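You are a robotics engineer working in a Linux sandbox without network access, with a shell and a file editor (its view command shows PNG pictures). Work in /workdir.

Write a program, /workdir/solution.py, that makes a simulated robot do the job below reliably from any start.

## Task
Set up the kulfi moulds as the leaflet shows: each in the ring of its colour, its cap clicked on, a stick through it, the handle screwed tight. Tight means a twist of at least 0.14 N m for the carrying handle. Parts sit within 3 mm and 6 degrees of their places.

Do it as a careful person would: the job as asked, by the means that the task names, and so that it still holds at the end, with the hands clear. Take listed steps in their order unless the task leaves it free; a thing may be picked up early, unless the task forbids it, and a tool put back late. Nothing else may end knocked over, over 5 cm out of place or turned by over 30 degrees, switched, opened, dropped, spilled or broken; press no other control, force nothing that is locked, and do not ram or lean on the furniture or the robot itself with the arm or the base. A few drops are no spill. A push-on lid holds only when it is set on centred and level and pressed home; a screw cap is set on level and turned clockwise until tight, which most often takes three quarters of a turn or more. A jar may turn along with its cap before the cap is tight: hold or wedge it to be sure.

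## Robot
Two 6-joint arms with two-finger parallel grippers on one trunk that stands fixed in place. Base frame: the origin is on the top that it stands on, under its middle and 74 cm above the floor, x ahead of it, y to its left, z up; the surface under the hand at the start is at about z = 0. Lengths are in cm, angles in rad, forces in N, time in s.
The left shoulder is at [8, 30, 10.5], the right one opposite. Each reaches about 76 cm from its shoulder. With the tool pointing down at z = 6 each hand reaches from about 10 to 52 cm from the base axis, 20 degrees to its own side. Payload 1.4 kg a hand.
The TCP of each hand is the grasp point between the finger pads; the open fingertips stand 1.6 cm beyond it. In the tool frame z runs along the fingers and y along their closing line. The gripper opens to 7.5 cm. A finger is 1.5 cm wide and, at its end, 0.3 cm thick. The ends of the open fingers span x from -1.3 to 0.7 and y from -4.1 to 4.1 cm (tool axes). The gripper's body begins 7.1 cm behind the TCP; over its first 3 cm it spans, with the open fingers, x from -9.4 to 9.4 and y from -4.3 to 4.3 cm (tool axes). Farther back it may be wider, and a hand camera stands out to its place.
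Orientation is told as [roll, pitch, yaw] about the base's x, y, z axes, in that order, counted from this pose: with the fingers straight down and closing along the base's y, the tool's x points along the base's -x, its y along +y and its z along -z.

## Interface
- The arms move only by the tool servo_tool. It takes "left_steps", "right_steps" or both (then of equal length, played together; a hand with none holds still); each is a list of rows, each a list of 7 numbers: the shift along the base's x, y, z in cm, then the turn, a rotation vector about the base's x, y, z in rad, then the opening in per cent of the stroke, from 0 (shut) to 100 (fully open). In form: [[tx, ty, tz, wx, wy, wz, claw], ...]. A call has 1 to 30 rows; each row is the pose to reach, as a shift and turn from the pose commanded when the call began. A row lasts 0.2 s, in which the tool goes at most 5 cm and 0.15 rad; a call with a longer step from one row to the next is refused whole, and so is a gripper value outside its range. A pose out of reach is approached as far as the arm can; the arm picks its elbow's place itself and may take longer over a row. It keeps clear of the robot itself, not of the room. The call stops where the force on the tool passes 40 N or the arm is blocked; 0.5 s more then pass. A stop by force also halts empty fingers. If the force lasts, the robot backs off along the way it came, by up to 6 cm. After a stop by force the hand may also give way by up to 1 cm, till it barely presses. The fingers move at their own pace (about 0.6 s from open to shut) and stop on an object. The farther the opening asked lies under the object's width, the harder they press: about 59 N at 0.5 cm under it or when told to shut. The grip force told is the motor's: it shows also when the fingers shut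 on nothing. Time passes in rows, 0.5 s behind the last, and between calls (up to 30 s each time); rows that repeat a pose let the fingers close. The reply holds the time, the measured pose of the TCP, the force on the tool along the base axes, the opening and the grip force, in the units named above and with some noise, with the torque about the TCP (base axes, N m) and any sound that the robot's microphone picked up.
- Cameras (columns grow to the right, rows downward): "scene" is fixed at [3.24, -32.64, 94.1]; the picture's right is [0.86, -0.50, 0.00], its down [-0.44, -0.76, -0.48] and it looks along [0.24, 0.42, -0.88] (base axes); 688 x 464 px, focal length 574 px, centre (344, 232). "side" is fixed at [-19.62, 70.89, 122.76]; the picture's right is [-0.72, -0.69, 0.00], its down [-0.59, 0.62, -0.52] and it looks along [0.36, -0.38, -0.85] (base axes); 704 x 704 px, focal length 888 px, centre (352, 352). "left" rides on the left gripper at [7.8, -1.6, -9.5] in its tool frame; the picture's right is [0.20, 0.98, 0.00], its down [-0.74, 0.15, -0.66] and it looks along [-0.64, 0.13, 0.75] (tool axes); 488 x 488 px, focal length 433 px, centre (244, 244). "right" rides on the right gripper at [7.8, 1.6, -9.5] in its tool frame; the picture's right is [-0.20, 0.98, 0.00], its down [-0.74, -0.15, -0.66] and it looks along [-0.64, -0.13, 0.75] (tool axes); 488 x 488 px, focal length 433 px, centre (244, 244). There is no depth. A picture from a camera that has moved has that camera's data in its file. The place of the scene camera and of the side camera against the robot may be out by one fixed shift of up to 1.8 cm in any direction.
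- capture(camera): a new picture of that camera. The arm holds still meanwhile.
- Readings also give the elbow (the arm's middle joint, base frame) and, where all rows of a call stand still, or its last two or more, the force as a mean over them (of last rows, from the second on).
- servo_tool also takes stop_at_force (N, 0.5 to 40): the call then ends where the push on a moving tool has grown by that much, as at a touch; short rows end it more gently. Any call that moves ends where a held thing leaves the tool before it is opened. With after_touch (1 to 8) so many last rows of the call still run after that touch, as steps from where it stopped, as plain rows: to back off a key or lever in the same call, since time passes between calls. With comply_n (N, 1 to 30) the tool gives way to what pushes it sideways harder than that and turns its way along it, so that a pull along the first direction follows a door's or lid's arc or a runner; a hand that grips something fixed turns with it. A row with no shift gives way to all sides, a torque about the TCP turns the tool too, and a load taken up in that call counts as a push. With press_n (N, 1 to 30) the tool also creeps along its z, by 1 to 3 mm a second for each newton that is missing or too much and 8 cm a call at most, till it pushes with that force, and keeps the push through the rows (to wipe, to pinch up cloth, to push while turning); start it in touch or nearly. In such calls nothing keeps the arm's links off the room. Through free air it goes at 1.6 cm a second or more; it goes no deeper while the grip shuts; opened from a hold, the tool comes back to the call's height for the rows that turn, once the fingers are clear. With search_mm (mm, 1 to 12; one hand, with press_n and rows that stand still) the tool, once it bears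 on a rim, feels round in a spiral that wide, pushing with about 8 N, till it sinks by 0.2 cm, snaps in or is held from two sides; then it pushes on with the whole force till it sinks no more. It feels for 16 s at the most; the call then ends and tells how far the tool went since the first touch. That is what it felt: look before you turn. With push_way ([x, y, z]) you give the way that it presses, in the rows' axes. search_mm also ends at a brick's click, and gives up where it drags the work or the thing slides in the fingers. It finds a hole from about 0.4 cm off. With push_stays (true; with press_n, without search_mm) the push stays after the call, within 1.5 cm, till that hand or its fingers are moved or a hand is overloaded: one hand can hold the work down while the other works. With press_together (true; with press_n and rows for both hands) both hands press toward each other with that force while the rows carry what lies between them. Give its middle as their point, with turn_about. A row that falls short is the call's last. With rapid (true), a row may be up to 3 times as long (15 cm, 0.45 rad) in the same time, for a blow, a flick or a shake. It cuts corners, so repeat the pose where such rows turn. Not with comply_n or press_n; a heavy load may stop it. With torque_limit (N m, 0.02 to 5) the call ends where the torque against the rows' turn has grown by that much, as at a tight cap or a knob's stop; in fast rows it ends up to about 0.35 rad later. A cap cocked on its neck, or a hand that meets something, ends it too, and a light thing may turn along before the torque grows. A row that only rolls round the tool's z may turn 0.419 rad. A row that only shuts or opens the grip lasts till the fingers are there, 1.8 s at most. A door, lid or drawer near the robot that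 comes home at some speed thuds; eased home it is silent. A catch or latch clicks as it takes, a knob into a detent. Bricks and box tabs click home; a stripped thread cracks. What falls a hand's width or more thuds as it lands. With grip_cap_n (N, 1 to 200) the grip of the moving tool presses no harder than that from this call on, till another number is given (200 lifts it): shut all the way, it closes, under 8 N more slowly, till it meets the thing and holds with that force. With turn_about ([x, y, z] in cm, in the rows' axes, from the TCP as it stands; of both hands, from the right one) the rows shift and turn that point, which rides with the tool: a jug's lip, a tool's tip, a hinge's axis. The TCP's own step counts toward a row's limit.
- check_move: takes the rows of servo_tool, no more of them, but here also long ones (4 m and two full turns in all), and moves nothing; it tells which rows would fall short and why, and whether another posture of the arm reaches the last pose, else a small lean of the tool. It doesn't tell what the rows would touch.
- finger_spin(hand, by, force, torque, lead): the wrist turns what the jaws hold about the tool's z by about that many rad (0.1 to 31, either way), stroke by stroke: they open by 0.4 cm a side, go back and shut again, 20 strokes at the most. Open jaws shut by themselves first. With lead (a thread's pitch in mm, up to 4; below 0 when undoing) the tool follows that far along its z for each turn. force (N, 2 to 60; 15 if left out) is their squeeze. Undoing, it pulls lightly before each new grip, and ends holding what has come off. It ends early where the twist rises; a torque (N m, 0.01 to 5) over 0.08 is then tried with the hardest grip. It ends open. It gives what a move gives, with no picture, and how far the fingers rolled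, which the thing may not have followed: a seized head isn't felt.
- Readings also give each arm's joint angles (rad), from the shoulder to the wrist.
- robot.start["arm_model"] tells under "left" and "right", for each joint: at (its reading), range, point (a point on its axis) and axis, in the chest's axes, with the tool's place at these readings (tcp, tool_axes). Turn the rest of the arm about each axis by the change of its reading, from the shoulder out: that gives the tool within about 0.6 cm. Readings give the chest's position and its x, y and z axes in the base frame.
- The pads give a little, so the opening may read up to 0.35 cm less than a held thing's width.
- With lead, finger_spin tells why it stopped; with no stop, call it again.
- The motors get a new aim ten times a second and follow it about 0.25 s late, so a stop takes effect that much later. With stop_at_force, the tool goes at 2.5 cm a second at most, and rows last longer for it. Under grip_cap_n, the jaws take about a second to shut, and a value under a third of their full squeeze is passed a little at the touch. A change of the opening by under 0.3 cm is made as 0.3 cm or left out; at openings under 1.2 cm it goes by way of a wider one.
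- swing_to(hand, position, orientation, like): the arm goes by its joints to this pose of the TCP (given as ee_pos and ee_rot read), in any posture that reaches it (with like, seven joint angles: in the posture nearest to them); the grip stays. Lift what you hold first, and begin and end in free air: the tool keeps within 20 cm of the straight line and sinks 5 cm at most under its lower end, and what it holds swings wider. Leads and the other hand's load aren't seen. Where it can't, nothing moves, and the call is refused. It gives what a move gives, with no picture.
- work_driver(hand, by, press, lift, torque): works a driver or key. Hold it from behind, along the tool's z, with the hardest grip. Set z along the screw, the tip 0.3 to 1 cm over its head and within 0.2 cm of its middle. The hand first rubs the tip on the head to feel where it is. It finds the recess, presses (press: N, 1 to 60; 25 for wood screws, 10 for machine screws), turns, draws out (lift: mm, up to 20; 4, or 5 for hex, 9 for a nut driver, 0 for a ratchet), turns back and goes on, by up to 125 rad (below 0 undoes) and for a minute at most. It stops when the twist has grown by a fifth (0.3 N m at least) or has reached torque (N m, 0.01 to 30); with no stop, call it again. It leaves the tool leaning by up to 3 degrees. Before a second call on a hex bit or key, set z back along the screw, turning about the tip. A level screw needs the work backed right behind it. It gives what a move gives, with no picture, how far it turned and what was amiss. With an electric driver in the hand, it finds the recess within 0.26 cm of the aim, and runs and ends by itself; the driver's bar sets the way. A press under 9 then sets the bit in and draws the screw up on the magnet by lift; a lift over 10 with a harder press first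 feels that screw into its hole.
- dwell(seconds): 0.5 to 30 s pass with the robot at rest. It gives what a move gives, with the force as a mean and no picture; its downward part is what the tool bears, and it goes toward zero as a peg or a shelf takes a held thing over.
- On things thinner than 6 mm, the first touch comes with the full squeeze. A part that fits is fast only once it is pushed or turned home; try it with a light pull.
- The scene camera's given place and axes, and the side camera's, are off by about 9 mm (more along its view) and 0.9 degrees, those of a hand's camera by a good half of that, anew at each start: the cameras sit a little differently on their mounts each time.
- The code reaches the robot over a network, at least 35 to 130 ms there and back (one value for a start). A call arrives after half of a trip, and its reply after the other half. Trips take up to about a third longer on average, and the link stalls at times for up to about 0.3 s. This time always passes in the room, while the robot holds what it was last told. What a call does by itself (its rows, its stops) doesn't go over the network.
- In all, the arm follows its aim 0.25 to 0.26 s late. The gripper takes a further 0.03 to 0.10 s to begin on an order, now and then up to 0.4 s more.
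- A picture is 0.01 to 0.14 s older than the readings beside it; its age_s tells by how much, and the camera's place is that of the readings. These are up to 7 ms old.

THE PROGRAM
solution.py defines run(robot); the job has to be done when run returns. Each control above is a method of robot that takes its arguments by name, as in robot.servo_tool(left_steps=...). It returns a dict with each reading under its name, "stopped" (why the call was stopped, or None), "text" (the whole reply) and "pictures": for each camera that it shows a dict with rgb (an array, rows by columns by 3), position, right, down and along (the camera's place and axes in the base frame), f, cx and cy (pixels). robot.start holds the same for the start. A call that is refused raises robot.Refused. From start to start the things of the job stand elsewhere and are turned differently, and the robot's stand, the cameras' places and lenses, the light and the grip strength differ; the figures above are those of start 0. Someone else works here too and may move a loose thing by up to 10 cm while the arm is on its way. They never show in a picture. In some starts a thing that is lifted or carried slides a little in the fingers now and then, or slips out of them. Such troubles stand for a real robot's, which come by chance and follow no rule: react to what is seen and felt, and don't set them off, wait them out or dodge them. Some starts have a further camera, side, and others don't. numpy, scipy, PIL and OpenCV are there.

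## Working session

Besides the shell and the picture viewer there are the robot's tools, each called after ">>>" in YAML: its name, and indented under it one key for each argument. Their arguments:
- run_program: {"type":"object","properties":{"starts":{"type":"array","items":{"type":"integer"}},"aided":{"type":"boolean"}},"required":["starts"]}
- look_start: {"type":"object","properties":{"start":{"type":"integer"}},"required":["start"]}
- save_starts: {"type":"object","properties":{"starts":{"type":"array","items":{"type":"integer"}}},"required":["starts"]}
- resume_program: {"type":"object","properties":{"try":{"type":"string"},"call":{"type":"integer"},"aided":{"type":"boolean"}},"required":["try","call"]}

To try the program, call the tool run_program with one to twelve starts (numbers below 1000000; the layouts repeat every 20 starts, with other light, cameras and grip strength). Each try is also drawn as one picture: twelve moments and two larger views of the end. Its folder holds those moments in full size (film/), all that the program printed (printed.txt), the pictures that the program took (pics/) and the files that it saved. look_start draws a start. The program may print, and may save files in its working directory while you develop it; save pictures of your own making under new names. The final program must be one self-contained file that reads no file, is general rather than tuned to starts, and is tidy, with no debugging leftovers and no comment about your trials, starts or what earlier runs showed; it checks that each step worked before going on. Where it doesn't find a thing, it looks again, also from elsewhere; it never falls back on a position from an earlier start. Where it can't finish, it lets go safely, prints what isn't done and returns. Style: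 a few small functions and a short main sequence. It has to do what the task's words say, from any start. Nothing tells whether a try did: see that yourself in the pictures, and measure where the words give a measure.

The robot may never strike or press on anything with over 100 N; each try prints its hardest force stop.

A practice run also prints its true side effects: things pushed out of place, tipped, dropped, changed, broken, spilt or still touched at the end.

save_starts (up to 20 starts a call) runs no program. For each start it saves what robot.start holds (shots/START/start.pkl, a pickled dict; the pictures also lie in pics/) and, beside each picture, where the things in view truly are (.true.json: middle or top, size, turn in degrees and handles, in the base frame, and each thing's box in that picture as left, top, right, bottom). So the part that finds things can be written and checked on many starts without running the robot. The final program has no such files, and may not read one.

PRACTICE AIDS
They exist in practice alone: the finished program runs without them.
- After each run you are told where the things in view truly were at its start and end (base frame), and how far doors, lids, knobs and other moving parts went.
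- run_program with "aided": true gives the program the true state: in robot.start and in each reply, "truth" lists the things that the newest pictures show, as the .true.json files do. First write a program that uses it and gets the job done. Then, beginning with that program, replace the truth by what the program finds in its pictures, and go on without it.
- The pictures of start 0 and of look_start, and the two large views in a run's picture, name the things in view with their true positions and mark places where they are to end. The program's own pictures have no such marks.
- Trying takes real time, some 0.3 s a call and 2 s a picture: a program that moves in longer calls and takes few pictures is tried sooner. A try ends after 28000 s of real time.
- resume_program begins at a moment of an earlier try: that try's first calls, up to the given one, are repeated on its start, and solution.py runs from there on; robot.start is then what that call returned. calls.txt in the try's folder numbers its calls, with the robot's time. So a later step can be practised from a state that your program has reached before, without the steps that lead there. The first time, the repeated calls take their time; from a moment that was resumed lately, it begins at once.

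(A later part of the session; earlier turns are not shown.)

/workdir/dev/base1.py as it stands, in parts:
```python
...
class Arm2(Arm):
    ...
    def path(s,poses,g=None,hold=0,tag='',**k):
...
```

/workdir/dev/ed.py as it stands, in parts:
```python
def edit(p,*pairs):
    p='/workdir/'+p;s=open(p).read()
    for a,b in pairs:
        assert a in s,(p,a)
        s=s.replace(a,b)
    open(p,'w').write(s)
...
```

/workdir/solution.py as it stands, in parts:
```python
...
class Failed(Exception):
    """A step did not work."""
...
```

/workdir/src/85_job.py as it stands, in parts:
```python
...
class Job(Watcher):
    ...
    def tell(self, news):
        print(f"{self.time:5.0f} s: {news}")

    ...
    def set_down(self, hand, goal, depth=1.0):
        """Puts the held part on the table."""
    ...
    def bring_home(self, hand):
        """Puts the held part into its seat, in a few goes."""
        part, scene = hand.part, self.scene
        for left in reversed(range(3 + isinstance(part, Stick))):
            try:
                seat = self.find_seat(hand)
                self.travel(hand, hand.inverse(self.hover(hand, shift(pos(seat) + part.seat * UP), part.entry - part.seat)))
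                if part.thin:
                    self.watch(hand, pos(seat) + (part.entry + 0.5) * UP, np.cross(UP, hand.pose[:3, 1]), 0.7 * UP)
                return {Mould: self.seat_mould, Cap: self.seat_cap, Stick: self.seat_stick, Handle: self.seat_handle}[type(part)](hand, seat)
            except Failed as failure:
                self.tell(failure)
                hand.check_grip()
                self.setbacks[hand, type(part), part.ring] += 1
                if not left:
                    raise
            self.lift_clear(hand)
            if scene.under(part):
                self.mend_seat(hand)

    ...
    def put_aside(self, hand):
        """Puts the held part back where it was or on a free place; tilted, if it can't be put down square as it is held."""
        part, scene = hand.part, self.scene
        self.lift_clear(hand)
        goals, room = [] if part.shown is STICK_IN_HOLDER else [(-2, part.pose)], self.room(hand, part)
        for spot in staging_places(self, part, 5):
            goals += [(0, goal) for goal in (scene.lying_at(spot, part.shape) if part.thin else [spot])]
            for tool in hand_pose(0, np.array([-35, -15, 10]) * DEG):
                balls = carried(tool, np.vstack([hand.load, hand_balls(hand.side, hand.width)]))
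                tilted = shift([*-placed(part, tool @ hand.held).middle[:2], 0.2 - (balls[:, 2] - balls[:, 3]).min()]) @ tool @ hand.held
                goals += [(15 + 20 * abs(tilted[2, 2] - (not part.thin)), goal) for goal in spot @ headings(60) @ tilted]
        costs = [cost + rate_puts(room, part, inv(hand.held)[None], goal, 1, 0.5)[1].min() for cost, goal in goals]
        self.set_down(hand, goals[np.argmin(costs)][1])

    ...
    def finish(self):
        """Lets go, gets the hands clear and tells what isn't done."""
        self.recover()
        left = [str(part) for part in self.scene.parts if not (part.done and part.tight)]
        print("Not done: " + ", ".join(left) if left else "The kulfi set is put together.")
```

```bash
cd /workdir && python3 - <<'E'
import sys;sys.path.insert(0,'dev')
from ed import *
edit('src/90_main.py',("""    except Failed as failure:
        print("Stopped:", failure)
    finally:
        job.finish()""","""    except Exception as failure:
        job.tell(f"stopped: {failure}")
    job.finish()"""))
edit('src/85_job.py',("""        self.set_down(hand, goals[np.argmin(costs)][1])""","""        if not goals:
            raise Failed(f"there is no free place for the {part}")
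        self.set_down(hand, goals[np.argmin(costs)][1])"""))
E
./mkfinal.sh && python3 -m pyflakes solution.py 2>&1 | head; python3 -c "
import solution;print('ok')"; cat /tmp/da.txt | tr -d '\0'; cat src/10_geometry.py src/50_things.py src/45_eyes.py
```

```text
python3.13: No module named pyflakes
ok
034_start85 0 [33. 11.] OK 24 mv 1273 s cpu 57 {} miss white cap; miss yellow cap; miss orange cap; miss white stick; F:the white stick doesn't go in<carry_out/bring_home/seat_stick>; the white stick doesn't go in; lean white cap 0.5; the white cap is set upright; the handle holds a twist of 0.30 N m
] OK 22 mv 1089 s cpu 43 {} 
"""Sets up the kulfi moulds: moulds into their rings, caps on, sticks in, handle screwed tight.

Lengths are in cm and angles in rad. A pose is a 4 x 4 matrix in the base frame.
"""
import copy
from collections import Counter
from contextlib import suppress
from functools import cached_property

import cv2
import numpy as np
from scipy.spatial.transform import Rotation

UP = np.array([0.0, 0.0, 1.0])
DEG = np.pi / 180


# ---------------------------------------------------------------- geometry

def unit(v):
    return v / np.maximum(np.linalg.norm(v, axis=-1, keepdims=True), 1e-12)


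def grid(*axes):
    return np.stack(np.meshgrid(*axes, indexing="ij"), -1).reshape(-1, len(axes))


def shift(p):
    p = np.asarray(p, float)
    pose = np.tile(np.eye(4), p.shape[:-1] + (1, 1))
    pose[..., :3, 3] = p
    return pose


def turn(axis, angle):
    """Rotation about the x (0), y (1) or z (2) axis."""
    angle = np.asarray(angle, float)
    i, j = (axis + 1) % 3, (axis + 2) % 3
    pose = np.tile(np.eye(4), angle.shape + (1, 1))
    pose[..., i, i] = pose[..., j, j] = np.cos(angle)
    pose[..., j, i], pose[..., i, j] = np.sin(angle), -np.sin(angle)
    return pose


def twist(x):
    """The pose that a shift and a rotation vector make."""
    pose = np.eye(4)
    pose[:3, :3], pose[:3, 3] = cv2.Rodrigues(np.array(x[3:6], float))[0], x[:3]
    return pose


def rotvec(pose):
    return Rotation.from_matrix(pose[..., :3, :3].reshape(-1, 3, 3)).as_rotvec().reshape(pose.shape[:-2] + (3,))


def pos(pose):
    return pose[..., :3, 3]


def apply(pose, points):
    return points @ np.swapaxes(pose[..., :3, :3], -1, -2) + pos(pose)[..., None, :]


def inv(pose):
    return np.linalg.inv(pose)


def nudged(pose, x):
    """The pose, shifted along and turned about the base's axes at its own origin."""
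    return shift(pos(pose)) @ twist(x) @ shift(-pos(pose)) @ pose


def difference(a, b):
    """The shift and turn from pose b to pose a."""
    return np.concatenate([pos(a) - pos(b), rotvec(a @ inv(b))], -1)


def standing(p, axis=UP):
    """The pose at p whose z points along axis."""
    normal = np.cross(UP, axis)
    return twist([*p, *(unit(normal + [1e-9, 0, 0]) * np.arctan2(np.linalg.norm(normal), axis[2]))])


def level(pose):
    """The pose on the table top that has the same place and heading."""
    return shift(pos(pose) * [1, 1, 0]) @ turn(2, np.arctan2(pose[1, 0], pose[0, 0]))


def hand_pose(heading, tilt):
    """Tool axes with the camera behind the fingers, which point down and by tilt along the heading."""
    return turn(2, heading) @ turn(1, np.pi - np.asarray(tilt))


def between(a, b, shares):
    """Poses on the straight line from a to b."""
    w = rotvec(b @ inv(a))
    poses = np.array([twist([0, 0, 0, *(w * s)]) @ a for s in shares])
    poses[:, :3, 3] = pos(a) + np.outer(shares, pos(b) - pos(a))
    return poses


# ---------------------------------------------------------------- kinematics

BASES = {"left": shift([6, 30, 10.5]), "right": shift([6, -30, 10.5])}
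LOWER = np.array([-2.58, -1.53, 0.45, -1.535, -1.535, -2.059])
UPPER = np.array([2.58, 2.059, 3.054, 1.535, 1.535, 2.059])
UPPER_ARM, FOREARM, WRIST, HAND = 26.4, np.array([24.5, 0, 6.0]), 7.4, np.array([4.4, 0, 16.63])


def links(base, q):
    """Frames of the shoulder, elbow, wrist pitch joint, wrist centre and tool."""
    shoulder = base @ turn(2, q[..., 0]) @ shift([2, 0, 0]) @ turn(1, q[..., 1])
    elbow = shoulder @ shift(UPPER_ARM * UP) @ turn(1, q[..., 2] - np.pi / 2)
    pitch = elbow @ shift(FOREARM) @ turn(1, q[..., 3])
    wrist = pitch @ shift([WRIST, 0, 0])
    tool = wrist @ turn(2, q[..., 4]) @ turn(1, np.pi / 2) @ turn(2, q[..., 5]) @ shift(HAND)
    return shoulder, elbow, pitch, wrist, tool


def forward(base, q):
    return links(base, q)[-1]


def inverse(base, pose):
    """Joint angles for tool poses; they lie outside the limits where a pose is out of reach."""
    pose = inv(base) @ pose
    x, z, w = pose[..., :3, 0], pose[..., :3, 2], pos(pose @ shift(-HAND))
    azimuth = np.arctan2(w[..., 1], w[..., 0])
    out = turn(2, azimuth)[..., :3, 0]
    pitch = np.arctan2(-z[..., 2], (z * out).sum(-1))
    yaw = np.arcsin(np.clip((z * np.cross(UP, out)).sum(-1), -1, 1))
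    r = np.hypot(w[..., 0], w[..., 1]) - 2 - WRIST * np.cos(pitch)
    h = w[..., 2] + WRIST * np.sin(pitch)
    d = np.hypot(r, h)
    lean = np.arctan2(r, h) - np.arccos(np.clip((UPPER_ARM**2 + d**2 - FOREARM @ FOREARM) / (2 * UPPER_ARM * d), -1, 1))
    fore = np.arctan2(UPPER_ARM * np.cos(lean) - h, r - UPPER_ARM * np.sin(lean)) + np.arctan2(FOREARM[2], FOREARM[0])
    back = -np.sin(pitch)[..., None] * out - np.cos(pitch)[..., None] * UP
    roll = np.arctan2((np.cross(back, x) * z).sum(-1), (back * x).sum(-1))
    beyond = (d - UPPER_ARM - np.linalg.norm(FOREARM)).clip(0)
    return np.stack([azimuth, lean, fore - lean + np.pi / 2 - beyond, pitch - fore, yaw, roll], -1)


def droop(q):
    """How far gravity takes the joints beyond their readings, through the play of their gears."""
    fore = q[..., 1] + q[..., 2] - np.pi / 2
    pitch = fore + q[..., 3]
    wrist = np.cos(pitch) * (1.02 + 0.67 * np.cos(q[..., 4]))
    shoulder = 7.36 * np.sin(q[..., 1]) + 4.73 * np.cos(fore - 0.28) + wrist
    side = -0.67 * np.sin(pitch) * np.sin(q[..., 4])
    return np.stack([0 * side, 0.4 * np.tanh(shoulder / 0.4), 0 * side, 0.25 * np.tanh(wrist / 0.15), 0.27 * np.tanh(side / 0.06), 0 * side], -1) * DEG


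def joint_room(q):
    return np.minimum(q - LOWER, UPPER - q).min(-1)


# ---------------------------------------------------------------- shapes

MOULD = Turned([(1.19, 0, 2.19, 7.67), (2.19, 7.67, 2.19, 8.8)], [(1.19, 0), (2.19, 8.8), (2.045, 8.8)])
CAP = Turned([(2.52, 0, 2.52, 1.01), (0.84, 1, 0.84, 1.89)], [(2.52, 0), (2.52, 1.01), (0.84, 1.03), (0.84, 1.89), (0.55, 1.89)])
STICK = Turned([(0.3, 0, 0.3, 13.5)], [(0.3, 0), (0.3, 13.5)])
STICK_IN_HOLDER = Turned([(0.3, 3.5, 0.3, 13.5)], [(0.38, 3.5), (0.3, 13.5)])
HANDLE = Turned([(0.98, 0, 0.98, 1.27), (0.98, 1.27, 0.41, 1.84), (0.41, 1.84, 0.41, 9.8), (0.5, 9.8, 1.57, 10.1), (1.57, 10.1, 1.57, 11.8), (1.57, 11.8, 1.12, 12.1)],
                [(0.98, 0), (0.98, 1.27), (1.57, 10.1), (1.57, 11.8, -1, 0), (1.12, 12.1)])
KNOB = Turned([(1.57, 10.1, 1.57, 12.1)], [(1.57, 12.1)])
RING = Turned([], [(2.74, 5, -1, 0.12), (2.74, 4.9, 0.12, 1), (1.96, 5, 0.4, 1), (1.82, 4.6, -1, 0.1)])
RING_EDGE = Turned([], [(2.74, 5)])
PLATE = Turned([], [(10, 4.85, -1, 0.2)])
RING_PLACES = pos(turn(2, np.arange(6) * 60 * DEG) @ shift([7, 0, 0]))
HOLDER_PLACES = grid([-2, 2], [-5, 0, 5], [0.9])
SHAFT = Turned([(0.3, 4, 0.3, 13.5)], [(0.3, 13.5)])
BOARD = Slab((14.5, 11), 0.9)
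LEAFLET, LEAFLET_LEAN = Slab((9.5, 21), 0.2), 28 * DEG


def headings(step, most=180):
    return turn(2, np.arange(-most, most + (most < 180), step) * DEG)


def leaning(tilt, height, step=360):
    """Poses of a thing that leans by tilt toward each heading, with its foot at that height."""
    return list(shift(height * UP) @ headings(step) @ turn(1, tilt * DEG))


def rocked(height, *tilts):
    """How a thing may be tipped about a point of its axis, by each of some tilts, all round."""
    return np.array([pose for tilt in tilts for pose in leaning(tilt, height, min(60, 360 // tilt))]) @ shift(-height * UP)


IN_HOLE, IN_RING = rocked(3.5, 3), rocked(4.8, 5, 10, 15)


# ---------------------------------------------------------------- finding things

class Overhead:
    """What some views show of a part of the table, as maps at chosen heights."""

    CELL = 0.5

    def __init__(self, views, low, high):
        axes = [np.arange(a, b, self.CELL) for a, b in zip(low[:2], high[:2])]
        self.views, self.places = views, grid(*axes, [0]).reshape(len(axes[0]), -1, 3)
        self.bounds, self.maps = (low, high), {}

    def map(self, shade, z):
        """The weighted votes for a shade, and the weights."""
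        if (shade, z) not in self.maps:
            shades, points = list(SHADES) if shade in SHADES else [shade], self.places.reshape(-1, 3) + z * UP
            votes = np.zeros((len(shades), len(points), 2), np.float32)
            for view in self.views:
                uv = view.pixels(points)
                seen = np.flatnonzero(sample(view.free, uv))
                weights = (view.f / 13 / np.linalg.norm(points[seen] - pos(view.pose), axis=-1)).clip(0, 1.3)**2
                undazzled = weights * sample(view.undazzled, uv[seen])
                for name, tally in zip(shades, votes):
                    weight = undazzled if name in HUES else weights
                    tally[seen] += np.c_[view.tint(name, uv[seen]) * weight, weight]
            self.maps.update({(name, z): tally.reshape(len(self.places), -1, 2) for name, tally in zip(shades, votes)})
        return self.maps[shade, z]

    def share(self, shade, cuts):
        """For each place, the share of the shade under masks, given as (height, mask), that are centred on it."""
        votes = sum(cv2.filter2D(self.map(shade, z), -1, mask.astype(np.float32), borderType=cv2.BORDER_CONSTANT) for z, mask in cuts)
        return votes[..., 0] / (votes[..., 1] + 0.08 * sum(mask.sum() for _, mask in cuts) + 1e-6)

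    def window(self, radius):
        steps = np.arange(-round(radius / self.CELL), round(radius / self.CELL) + 1) * self.CELL
        return grid(steps, steps, [0]).reshape(len(steps), -1, 3)

    def likely(self, shape, shade, rests, count=1, allowed=1):
        """The poses at which the shade best fills the shape and not its surroundings."""
        rests = np.array([shift(-apply(rest, shape.core).mean(0) * [1, 1, 0]) @ rest for rest in rests])
        scores, window = [], self.window(shape.size + 1.6)
        for rest in rests:
            heights = np.round(2 * apply(rest, shape.core)[:, 2]) / 2
            cuts = [(z, apply(inv(rest), window + z * UP)) for z in (heights if np.ptp(heights) > 2 else heights[len(heights) // 2:][:1])]
            inner = self.share(shade, [(z, shape.inside(points, 0.1)) for z, points in cuts])
            inner += 0.7 * self.share("black", [(z, KNOB.inside(points, 0.1)) for z, points in cuts]) - 0.4 if shape is HANDLE else 0
            scores.append(inner - 0.8 * self.share(shade, [(z, shape.inside(points, 1.6) & ~shape.inside(points, 0.5)) for z, points in cuts]))
        scores, poses, alike = np.array(scores) * allowed, [], rests[:, :3, 2] @ rests[:, :3, 2].T > 0.85
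        while len(poses) < count and scores.max() > 0.15:
            k, i, j = np.unravel_index(scores.argmax(), scores.shape)
            poses.append(shift(self.places[i, j]) @ rests[k])
            near = np.linalg.norm(self.places - self.places[i, j], axis=-1) < max(3, shape.size - 5)
            scores[:, near] *= 0.75 * ~alike[k, :, None]
        return poses

    def stand(self, tops):
        """The stand's likeliest pose and its score, from the circles (height, inner radius, outer radius) in which each ring's colour shows."""
        radii, turns, scores = np.linalg.norm(self.window(5), axis=-1), headings(3), 0
        for shade, place, circles in zip(COLOURS, RING_PLACES, tops):
            if shade in HUES:
                match = self.share(shade, [(z, (radii >= inner) & (radii < outer)) for z, inner, outer in circles])
                match -= self.share(shade, [(z, abs(radii - outer - 1.3) < 0.6) for z, _, outer in circles])
                steps = np.round(apply(turns, place[None])[:, 0, :2] / self.CELL).astype(int) + 14
                scores += np.array([np.pad(match.clip(0), 14)[i:, j:][:match.shape[0], :match.shape[1]] for i, j in steps])
        k, i, j = np.unravel_index(scores.argmax(), scores.shape)
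        return shift(self.places[i, j]) @ turns[k], scores.max()


def filling(view, shape, shade, pose):
    """How much of the shape is in sight, and how much of that has the shade."""
    uv = view.pixels(apply(pose, shape.flesh))
    free = sample(view.free, uv) * (sample(view.undazzled, uv) if shade in HUES else 1)
    return free.mean(), ((view.tint(shade, uv) * free).sum() + 0.2) / (free.sum() + 0.5)


def filled(views, shape, shade, pose):
    """How much of the shape has the shade in some views. Sheen may hide a hue in some of them, but can't feign it."""
    return (max if shade in HUES else np.mean)([filling(view, shape, shade, pose)[1] for view in views])


def refine(shape, shade, guess, views, slack, slip=1.5):
    """Fits a thing of one shade in the views that show it best. Its merit says how well it fits."""
    scales = [view.f / np.linalg.norm(pos(guess) - pos(view.pose)) for view in views]
    worth = [np.prod(filling(view, shape, shade, guess)) * scale for view, scale in zip(views, scales)]
    best = [k for k in np.argsort(worth)[::-1][:4] if worth[k] >= 0.3 * max(worth)]
    views, slip = [views[k] for k in best], slip if len(best) > 1 else 0.01
    reaches = np.round(max(scales[best[0]] / 13, 1) * np.array([12, 8, 5, 4]))
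    rough = shade in SHADES and Fit(shape.silhouette, guess, [view.tinted(shade) for view in views], np.multiply(slack, [1, 1, 0.15, 0.2, 0.2, 1]), reaches, slip)
    fit = Fit(shape, guess, views, slack, (5, 4, 3, 2, 2), slip, rough.x if rough else None)
    fit.merit = fit.support * filled(views, shape, shade, fit.pose) * fit.seen / (fit.seen + 20)
    if shape is STICK:
        fit.merit *= 1.25
    if shape is HANDLE:
        fit.merit *= (0.6 + filled(views, KNOB, "black", fit.pose)) * fit.seen / (fit.seen + 60)
    return fit


def look_closely(shape, shade, guess, views, slack):
    """Fits a thing that lies within a centimetre of a guess in near views."""
    steps = grid(*[0.35 * np.arange(-int(room / 0.35), int(room / 0.35) + 1) for room in slack[:3]])
    starts = [np.r_[step, np.zeros(3 + 2 * len(views))] for step in steps[np.linalg.norm(steps / slack[:3], axis=1) < 1.01]]
    fits = [Fit(shape, guess, views, slack, (8, 6, 4, 3, 2, 2), start=start) for start in starts]
    fits += [refine(shape, shade, guess, views, slack)] if len(views) == 1 else []
    for fit in fits:
        fit.filled = filled(views, shape, shade, fit.pose)
    return max(fits, key=lambda fit: fit.support * (1 + fit.filled) * fit.seen / (fit.seen + 20) * np.exp(-0.02 * np.sum((fit.x[:6] / slack)**2)))


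# ---------------------------------------------------------------- hand cameras

# One finger, in the tool frame; y counts outward from its pad.
FINGER_CORNERS = np.array([[-5.19, 0.23, -3.74], [-0.69, -0.025, 1.36], [0.5, 0.035, 1.625], [0.65, 0.27, 1.55], [0.65, 0.76, -1.21], [0.67, 2.41, -5.2]])
FINGER_SECTIONS = np.array([[[x, y, z] for x, z in ends for y in (0, thick)] for ends, thick in [
    ([(0.66, 1.62), (-0.7, 1.62)], 0.27), ([(0.66, -1.2), (-2.95, -1.2)], 0.77), ([(0.7, -6), (-7, -6)], 2.9)]])
HOME = np.array([0, 0.44, 1.33, 1.38, 0, 0])    # the posture at which the readings of the tool's place are right


def hand_solids(width):
    fingers = [(FINGER_SECTIONS[i:i + 2].reshape(-1, 3) + [0, width / 2, 0]) * [1, side, 1] for i in (0, 1) for side in (1, -1)]
    return fingers + [grid([-5, 0.9], [-4.5, 4.5], [-7])]


def fit_fingers(view, width):
    """Fits the dark outline of the open fingers to a view whose pose is in the tool frame."""
    corners = [((FINGER_CORNERS + [0, width / 2, 0]) * [1, side, 1])[::side] for side in (1, -1)]
    points, tangents = np.concatenate([segment(a, b) for line in corners for a, b in zip(line, line[1:])], 1)
    across = unit(view.pixels(points + 0.01 * tangents) - view.pixels(points))[:, ::-1] * [4, -4]
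    light = cv2.GaussianBlur(np.log(view.rgb.max(2) + np.float32(12)), (0, 0), 1.5)
    shifts = grid(np.arange(-1.8, 1.9, 0.15), np.arange(-1.8, 1.9, 0.15), np.arange(-1.8, 1.9, 0.3))
    uv = view.pixels(points + shifts[:, None])
    contrast = np.tanh(2 * (sample(light, uv + across) - sample(light, uv - across))) * ((uv > 5) & (uv < len(light) - 6)).all(-1)
    guess = shift(pos(view.pose) + shifts[abs(contrast.mean(1)).argmax()])
    return Fit(Edged([np.stack([points - pos(view.pose), tangents])]), guess, [view], [0.5] * 3 + [0.5 * DEG] * 3, (6, 4, 3, 2, 2, 2))


class HandCamera:
    def __init__(self, arm):
        picture = arm.robot.start["pictures"][arm.side]
        self.arm = arm
        self.told = inv(forward(arm.nominal, arm.q)) @ camera_pose(picture)
        self.fingers = fit_fingers(View(picture, self.told), arm.width)
        self.mount = shift(pos(self.told)) @ inv(self.fingers.pose) @ self.told
        fingers = View(picture, self.mount).without(hand_solids(arm.width), 0)
        self.grey = np.median(chroma(fingers.rgb[fingers.free == 0]), 0)

    def view(self, picture, width):
        q = inverse(self.arm.nominal, camera_pose(picture) @ inv(self.told))
        view = View(picture, self.mount, self.grey).without(hand_solids(width))
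        view.q, view.pose = q, self.arm.forward(q) @ self.mount
        return view

    def calibrate(self, sightings, stand, slack):
        """Finds the arm's base and joint offsets and the camera's mount from (view, fit) pairs of the stand.

        Returns the stand's pose, which may lie by slack (cm) from the one given, and each sighting's misfit.
        """
        arm, q = self.arm, np.array([view.q for view, _ in sightings] + [HOME])
        cameras, seen = np.array([view.pose for view, _ in sightings]), np.array([fit.pose for _, fit in sightings])
        weights = inv(np.linalg.cholesky([2 * fit.spread + np.diag([0.05] * 3 + [0.002] * 3)**2 for _, fit in sightings]))
        mount_spread = np.linalg.cholesky(3 * self.fingers.spread)
        scales = np.r_[np.array([0.5, 0.7, 1.2, 2.5, 1.5, 2.3]) * DEG, 1, 1, 1, 0.3 * DEG, 0.4 * DEG, slack, slack, slack / 7]

        def misfit(x):
            offset, base, place = np.split(x[6:] * scales, [6, 11])
            arm.offset, arm.base = offset, nudged(arm.nominal, np.r_[base, 0] - [0, 0, 0, 0, 0.8 * DEG, 0])
            self.mount = shift(pos(self.told)) @ inv(nudged(self.fingers.pose, mount_spread @ x[:6])) @ self.told
            tools, pose = arm.forward(q), nudged(stand, [*place[:2], 0, 0, 0, place[2]])
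            errors = weights @ difference(seen, cameras @ inv(tools[:-1] @ self.mount) @ pose)[..., None]
            return np.r_[errors.ravel(), (pos(tools[-1]) - pos(forward(arm.nominal, HOME))) / 0.3, x], pose

        x = np.zeros(6 + len(scales))
        for round_ in range(9):
            errors, _ = misfit(x)
            sizes = np.linalg.norm(errors[:6 * len(seen)].reshape(-1, 6), axis=1)
            trust = np.r_[np.repeat(1 / np.hypot(1, sizes / max(5, 1.5 * np.median(sizes)))**(1 + (round_ > 3)), 6), np.ones(3 + len(x))]
            slopes = np.array([misfit(x + step)[0] - errors for step in 1e-4 * np.eye(len(x))]).T / 1e-4
            x -= np.linalg.lstsq(trust[:, None] * slopes, trust * errors, rcond=None)[0]
        return misfit(x)[1], sizes


def table_grey(view):
    """The chroma of a neutral grey in a fixed camera, judged by the green table."""
    uv = view.pixels(grid(np.arange(5, 50), np.arange(-30, 60), [0]))
    shades = chroma(sample(view.rgb, uv)[sample(view.free, uv) > 0])
    return np.median(shades[shades[:, 0] < np.percentile(shades[:, 0], 30)], 0) + [0.15, 0]
```

```bash
cd /workdir && cat src/40_vision.py; grep -n -E 'ev\(|checkpoint|open\(|pickle' solution.py
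```

```text
# ---------------------------------------------------------------- pictures

def camera_pose(picture):
    pose = shift(picture["position"])
    pose[:3, :3] = Rotation.from_matrix(np.array([picture["right"], picture["down"], picture["along"]]).T).as_matrix()
    return pose


def sample(image, uv, mode=cv2.INTER_LINEAR):
    """The image at pixel places; 0 outside it."""
    flat = uv.reshape(-1, 2).astype(np.float32)
    rows = np.pad(flat, ((0, 256 - len(flat) % 256), (0, 0))).reshape(-1, 256, 2)
    values = cv2.remap(image, rows, None, mode).reshape((-1,) + image.shape[2:])
    return values[:len(flat)].reshape(uv.shape[:-1] + image.shape[2:])


COLOURS = ["pink", "blue", "orange", "white", "yellow", "green"]     # the rings' order, counter-clockwise
HUES = [colour for colour in COLOURS if colour != "white"]
SHADES = {  # lines in the plane of log(red / green) and log(blue / green), counted from the grey of the fingers
    "pink": [(0.12, 0.22), (0.5, 0.3), (0.8, 0.42), (0.55, 0.1)], "blue": [(-0.22, 0.38), (-0.9, 0.85)],
    "orange": [(0.36, -0.18), (0.55, -0.65), (0.75, -1.4), (1.1, -0.5)], "white": [(-0.06, 0.14), (0, 0), (0.07, -0.08)],
    "yellow": [(0, -0.55), (0.2, -0.9), (0.25, -2.2)], "green": [(-0.42, -0.28), (-1, -0.85), (-0.45, -0.7)],
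    "wood": [(0.09, -0.17), (0.2, -0.32), (0.32, -0.45)], "table": [(-0.2, 0.04), (-0.145, 0), (-0.1, -0.12)], "red": [(0.72, -0.03), (1.1, -0.03)]}


def shade_table():
    cells = grid(np.arange(-125, 125), np.arange(-125, 125)) * 0.02
    gaps = np.array([np.min([np.linalg.norm(cells - p, axis=1) for a, b in zip(line, line[1:]) for p in np.linspace(a, b, 12)], 0) for line in SHADES.values()])
    odds = np.exp((gaps.min(0) - gaps) / 0.025)
    return dict(zip(SHADES, (odds / odds.sum(0)).astype(np.float32)))


SHADE_TABLE = shade_table()


def chroma(rgb):
    logs = np.log(rgb + np.float32(10))
    return logs[..., ::2] - logs[..., 1:2]


class View:
    """A picture, the pose of its camera, and the part of it that nothing known hides."""

    def __init__(self, picture, pose, grey=0):
        self.picture, self.rgb, self.pose, self.f = picture, np.asarray(picture["rgb"]), pose, picture["f"]
        self.centre = np.array([picture["cx"], picture["cy"]]) - 0.5
        self.image = cv2.GaussianBlur(500 * (self.rgb + np.float32(4))**0.7, (0, 0), 0.85).astype(np.uint16)
        self.grey, self.free = grey, np.pad(np.ones(np.array(self.rgb.shape[:2]) - 4, np.uint8), 2)

    def pixels(self, points):
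        local = (points - pos(self.pose)) @ self.pose[:3, :3]
        return self.centre + self.f * local[..., :2] / np.maximum(local[..., 2:], 0.3)

    @cached_property
    def cells(self):
        """Each pixel's place in the SHADE_TABLE. A strong red that is cut off counts as stronger still, and glare on wood as wood."""
        smooth = cv2.blur(self.rgb.astype(np.float32), (3, 3))
        smooth[..., 0] += (smooth[..., 0] > 249) * (2.5 * (195 - smooth[..., 1])).clip(0, 60)
        cells = np.clip((chroma(smooth) - self.grey) / 0.02 + 125.5, 0, 249).astype(int) @ [250, 1]
        glare = (SHADE_TABLE["table"][cells] > 0.5) & (smooth[..., 0] > 240) & (smooth[..., 2] < 235)
        return np.where(glare, SHADE_TABLE["wood"].argmax(), cells).astype(np.uint16)

    @cached_property
    def undazzled(self):
        """1 where glare hasn't washed out the colour, else 0."""
        return (self.rgb < [246, 246, 190]).any(-1).astype(np.uint8)

    @cached_property
    def upright_lines(self):
        """How strongly each pixel lies on a thin upright line, from 0 to 255."""
        rays = np.dstack([(np.dstack(np.indices(self.free.shape)[::-1]) - self.centre) / self.f, np.ones_like(self.free)])
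        along = unit(self.pose[2, :2] - rays[..., :2] * self.pose[2, 2]).astype(np.float32)[..., None]
        down, right = np.gradient(self.image / np.float32(100), axis=(0, 1))
        lines = np.linalg.norm(right * along[:, :, 1] - down * along[:, :, 0], axis=2) - np.linalg.norm(right * along[:, :, 0] + down * along[:, :, 1], axis=2)
        return (255 * np.tanh(cv2.GaussianBlur(lines, (0, 0), 2.5).clip(0) / 5)).astype(np.uint8)

    @cached_property
    def thin_lines(self):
        """How strongly each pixel lies on a thin light or dark line, from 0 to 255."""
        closed, opened = (cv2.morphologyEx(self.image, way, np.ones((13, 13))).astype(np.float32) for way in (cv2.MORPH_CLOSE, cv2.MORPH_OPEN))
        lines = np.maximum(closed - self.image, self.image - opened).max(-1) / closed.max(-1)
        return (255 * np.tanh((cv2.GaussianBlur(lines, (0, 0), 1.5) - 0.065).clip(0) / 0.025)).astype(np.uint8)

    def tint(self, name, uv):
        """How well pixels match one of the SHADES, of which white takes in all greys, or black, an upright line or a thin line of wood."""
        if name == "black":
            light = self.image[::8, ::8][self.free[::8, ::8] > 0].max(-1)
            return self.tint("white", uv) * (3.2 - 4 / np.median(np.r_[light, 1]) * sample(self.image, uv).max(-1)).clip(0, 1)
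        if name == "thin wood":
            return self.tint("wood", uv) * sample(self.thin_lines, uv) / 255
        return sample(self.upright_lines, uv) / 255 if name == "upright" else SHADE_TABLE[name][sample(self.cells, uv, cv2.INTER_NEAREST)]

    def tinted(self, *names):
        """This view with nothing in it but the match to some shades."""
        view = copy.copy(self)
        view.image = 6000 * cv2.GaussianBlur(sum(SHADE_TABLE[name] for name in names)[self.cells], (0, 0), 1.5)[..., None]
        return view

    def without(self, solids, margin=3):
        """This view with convex solids, each given by points, blanked out."""
        view = copy.copy(self)
        view.free = self.free.copy()
        for points in solids:
            points = points[(points - pos(self.pose)) @ self.pose[:3, 2] > 1]
            if len(points) > 2:
                hull = cv2.convexHull(self.pixels(points).round().astype(np.int32))
                cv2.fillConvexPoly(view.free, hull, 0)
                cv2.polylines(view.free, [hull], True, 0, 2 * margin + 1)
        return view

    def edges(self, points, tangents, reach, slip=0):
        """For points of an outline: how far off the best edge lies (px), its strength, whether it is in sight, and the way searched."""
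        uv = self.pixels(points)
        along = unit(self.pixels(points + 0.01 * tangents) - uv)
        across = along[:, ::-1] * [1, -1]
        steps = np.arange(-reach - 1.5, reach + 1.6, 0.5)
        lines = (uv + slip)[:, None] + across[:, None] * steps[:, None]
        profile = sum(sample(self.image, lines + k * along[:, None]) / np.float32(300) for k in (-1.5, 0, 1.5))
        clear = sample(self.free, lines) > 0
        slope = np.linalg.norm(profile[:, 4:] - profile[:, :-4], axis=2)
        before, here, after, steps = slope[:, :-2], slope[:, 1:-1], slope[:, 2:], steps[3:-3]
        strength = (here >= before) * (here > after) * (clear[:, 6:] & clear[:, :-6]) * here**2 / (here**2 + 36)
        best = np.arange(len(uv)), (strength * here**0.25 * np.exp(-0.7 * (steps / reach)**2)).argmax(1)
        fine = 0.25 * (before - after)[best] / np.minimum((before + after - 2 * here)[best], -1e-3)
        seen = clear[:, clear.shape[1] // 2]
        return steps[best[1]] + np.clip(fine, -0.5, 0.5), strength[best] * seen, seen, across


def circle(radius, height, n=0):
    """Points and tangents of a circle about the z axis."""
    angles = np.linspace(0, 2 * np.pi, n or 14 + int(10 * radius), endpoint=False)
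    c, s = np.cos(angles), np.sin(angles)
    return np.stack([np.c_[radius * c, radius * s, height + 0 * c], np.c_[-s, c, 0 * c]])


def segment(a, b, n=0):
    """Points and tangents of a straight edge."""
    a, b = np.asarray(a, float), np.asarray(b, float)
    n = n or 2 + int(np.linalg.norm(b - a) / 0.4)
    return np.stack([a + np.linspace(0, 1, n + 2)[1:-1, None] * (b - a), np.tile(unit(b - a), (n, 1))])


class Turned:
    """A thing made of cones (radius, height, radius, height) along its z axis, and the circles on it that show as edges.

    A circle is (radius, height), or with two more numbers the arc that faces the eye by at least and at most so much.
    """

    def __init__(self, cones, circles):
        self.cones = np.reshape(cones, (-1, 4))
        lines = [circle(r, h) for r, h, *_ in circles]
        self.circles = np.concatenate(lines, 1)
        self.facing = np.vstack([np.tile(c[2:] or (-1, 1), (line.shape[1], 1)) for c, line in zip(circles, lines)])
        self.length = max(c[1] for c in circles)
        low = self.cones[:, 1].min(initial=self.length)
        self.core, self.size = np.outer(low + np.array([0.2, 0.55, 0.9]) * (self.length - low), UP), 0.55 * self.length + 1.5
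        self.sight = np.linspace(0.05, 1, 20)**2 * (self.length + 3) + 0.1
        self.flesh = np.vstack([self.core] + [circle(0.6 * (a + share * (b - a)), low + share * (high - low), 6)[0]
                                              for a, low, b, high in self.cones for share in np.linspace(0, 1, 4 + int(high - low))[1:-1]])

    def solids(self, pose):
        cuts = [np.linspace(cone[:2], cone[2:], 2 + int(abs(cone[2] - cone[0]) > 0.7)) for cone in self.cones]
        return [Solid(pose @ shift((low + high) / 2 * UP), (0, 0, (high - low) / 2), max(a, b)) for cut in cuts for (a, low), (b, high) in zip(cut, cut[1:])]

    @property
    def silhouette(self):
        shape = copy.copy(self)
        shape.sight = np.r_[self.sight, -self.sight]
        return shape

    def inside(self, points, margin=0.0):
        x, y, z = np.moveaxis(points, -1, 0)
        within = [(abs(z - (low + high) / 2) < (high - low) / 2 + margin) & (np.hypot(x, y) < np.interp(z, [low, high], [a, b]) + margin)
                  for a, low, b, high in self.cones]
        return np.any(within + [z > np.inf], 0)

    def outline(self, eye):
        facing = (unit(self.circles[0] * [1, 1, 0]) * unit(eye - self.circles[0] * UP)).sum(1)
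        lines = [self.circles[:, (facing >= self.facing[:, 0]) & (facing <= self.facing[:, 1])]]
        for a, low, b, high in self.cones:
            cosine = (a + (b - a) * (eye[2] - low) / (high - low)) / np.hypot(*eye[:2])
            if abs(cosine) < 1 and high - low > 0.5:
                for angle in np.arctan2(eye[1], eye[0]) + np.array([-1, 1]) * np.arccos(cosine):
                    lines.append(segment([a, 0, low], [b, 0, high]) @ turn(2, -angle)[:3, :3])
        lines = np.concatenate(lines, 1)
        return lines[:, ~self.inside(lines[0][:, None] + unit(eye - lines[0])[:, None] * self.sight[:, None], -0.015).any(1)]


class Group:
    """Shapes at fixed places, which hide one another."""

    def __init__(self, shapes, places):
        self.members = list(zip(shapes, np.array(places, float)))
        self.core, self.size = shapes[0].core, np.linalg.norm(places, axis=1).max() + 1

    def inside(self, points, margin=0.0):
        return np.any([shape.inside(points - place, margin) for shape, place in self.members], 0)

    def outline(self, eye):
        lines = np.concatenate([shape.outline(eye - place) + [[place], [0 * place]] for shape, place in self.members], 1)
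        return lines[:, ~self.inside(lines[0][:, None] + unit(eye - lines[0])[:, None] * np.linspace(0.3, 3.3, 16)[:, None]**2, -0.03).any(1)]


class Edged:
    """A thing with a fixed outline."""

    def __init__(self, lines):
        self.lines = np.concatenate(lines, 1)

    def outline(self, eye):
        return self.lines


class Slab(Edged):
    """A flat rectangle at some height."""

    def __init__(self, half, top):
        corners = np.array([[1, 1, 1], [-1, 1, 1], [-1, -1, 1], [1, -1, 1], [1, 1, 1]]) * [*half, top]
        super().__init__([segment(a, b, 30) for a, b in zip(corners, corners[1:])])
        self.half, self.core, self.size = np.array(half), top * UP[None], np.hypot(*half)

    def inside(self, points, margin=0.0):
        return (abs(points[..., :2]) < self.half + margin).all(-1)


class Fit:
    """The pose of a shape that best matches the edges in some views.

    slack: how far it may lie from the guess, along and about the base's axes. slip: how far a view may be off (px).
    support: the share of its outline in sight that has an edge. seen: how many points of the outline are in sight.
    """

    def __init__(self, shape, guess, views, slack, reaches=(8, 6, 4, 3, 2, 2), slip=0.01, start=None):
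        prior = np.r_[slack, np.full(2 * len(views), slip)]**-2.0
        x = self.x = np.zeros(len(prior)) if start is None else start.copy()
        for reach in reaches:
            self.pose = nudged(guess, x)
            slopes, offsets, strengths, seen = map(np.concatenate, zip(*[self.measure(shape, views, k, reach, x) for k in range(len(views))]))
            step, scale = np.zeros(len(x)), reach
            for _ in range(5):
                weights = strengths / (1 + ((offsets - slopes @ step) / scale)**2)**2 / (0.25 * reach)**2
                information = slopes.T @ (slopes * weights[:, None]) + np.diag(prior)
                step = np.linalg.solve(information, slopes.T @ (weights * offsets) - prior * x)
                scale = max(0.75 * scale, 0.45 * reach)
            x += step
        self.pose = nudged(guess, x)
        self.spread = np.linalg.inv(information)[:6, :6]
        self.seen = seen.sum()
        self.support = (strengths * np.exp(-0.5 * (offsets - slopes @ step)**2)).sum() / max(self.seen, 1)

    def measure(self, shape, views, k, reach, x):
        view = views[k]
        points, tangents = shape.outline(pos(inv(self.pose) @ view.pose)) @ self.pose[:3, :3].T
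        offsets, strengths, seen, across = view.edges(points + pos(self.pose), tangents, reach, x[6 + 2 * k:8 + 2 * k])
        moved = view.pixels(points + pos(self.pose) + 1e-3 * np.eye(4, 3)[:, None])
        pull = ((moved[:3] - moved[3]) * across).sum(-1).T / 1e-3
        slopes = np.zeros((len(points), len(x)))
        slopes[:, :3], slopes[:, 3:6], slopes[:, 6 + 2 * k:8 + 2 * k] = pull, np.cross(points, pull), across
        return slopes, offsets, strengths, seen
```

```bash
cd /workdir && cp -r src /tmp/src035 && cp solution.py /tmp/sol035.py
```

```text
(no output)
```

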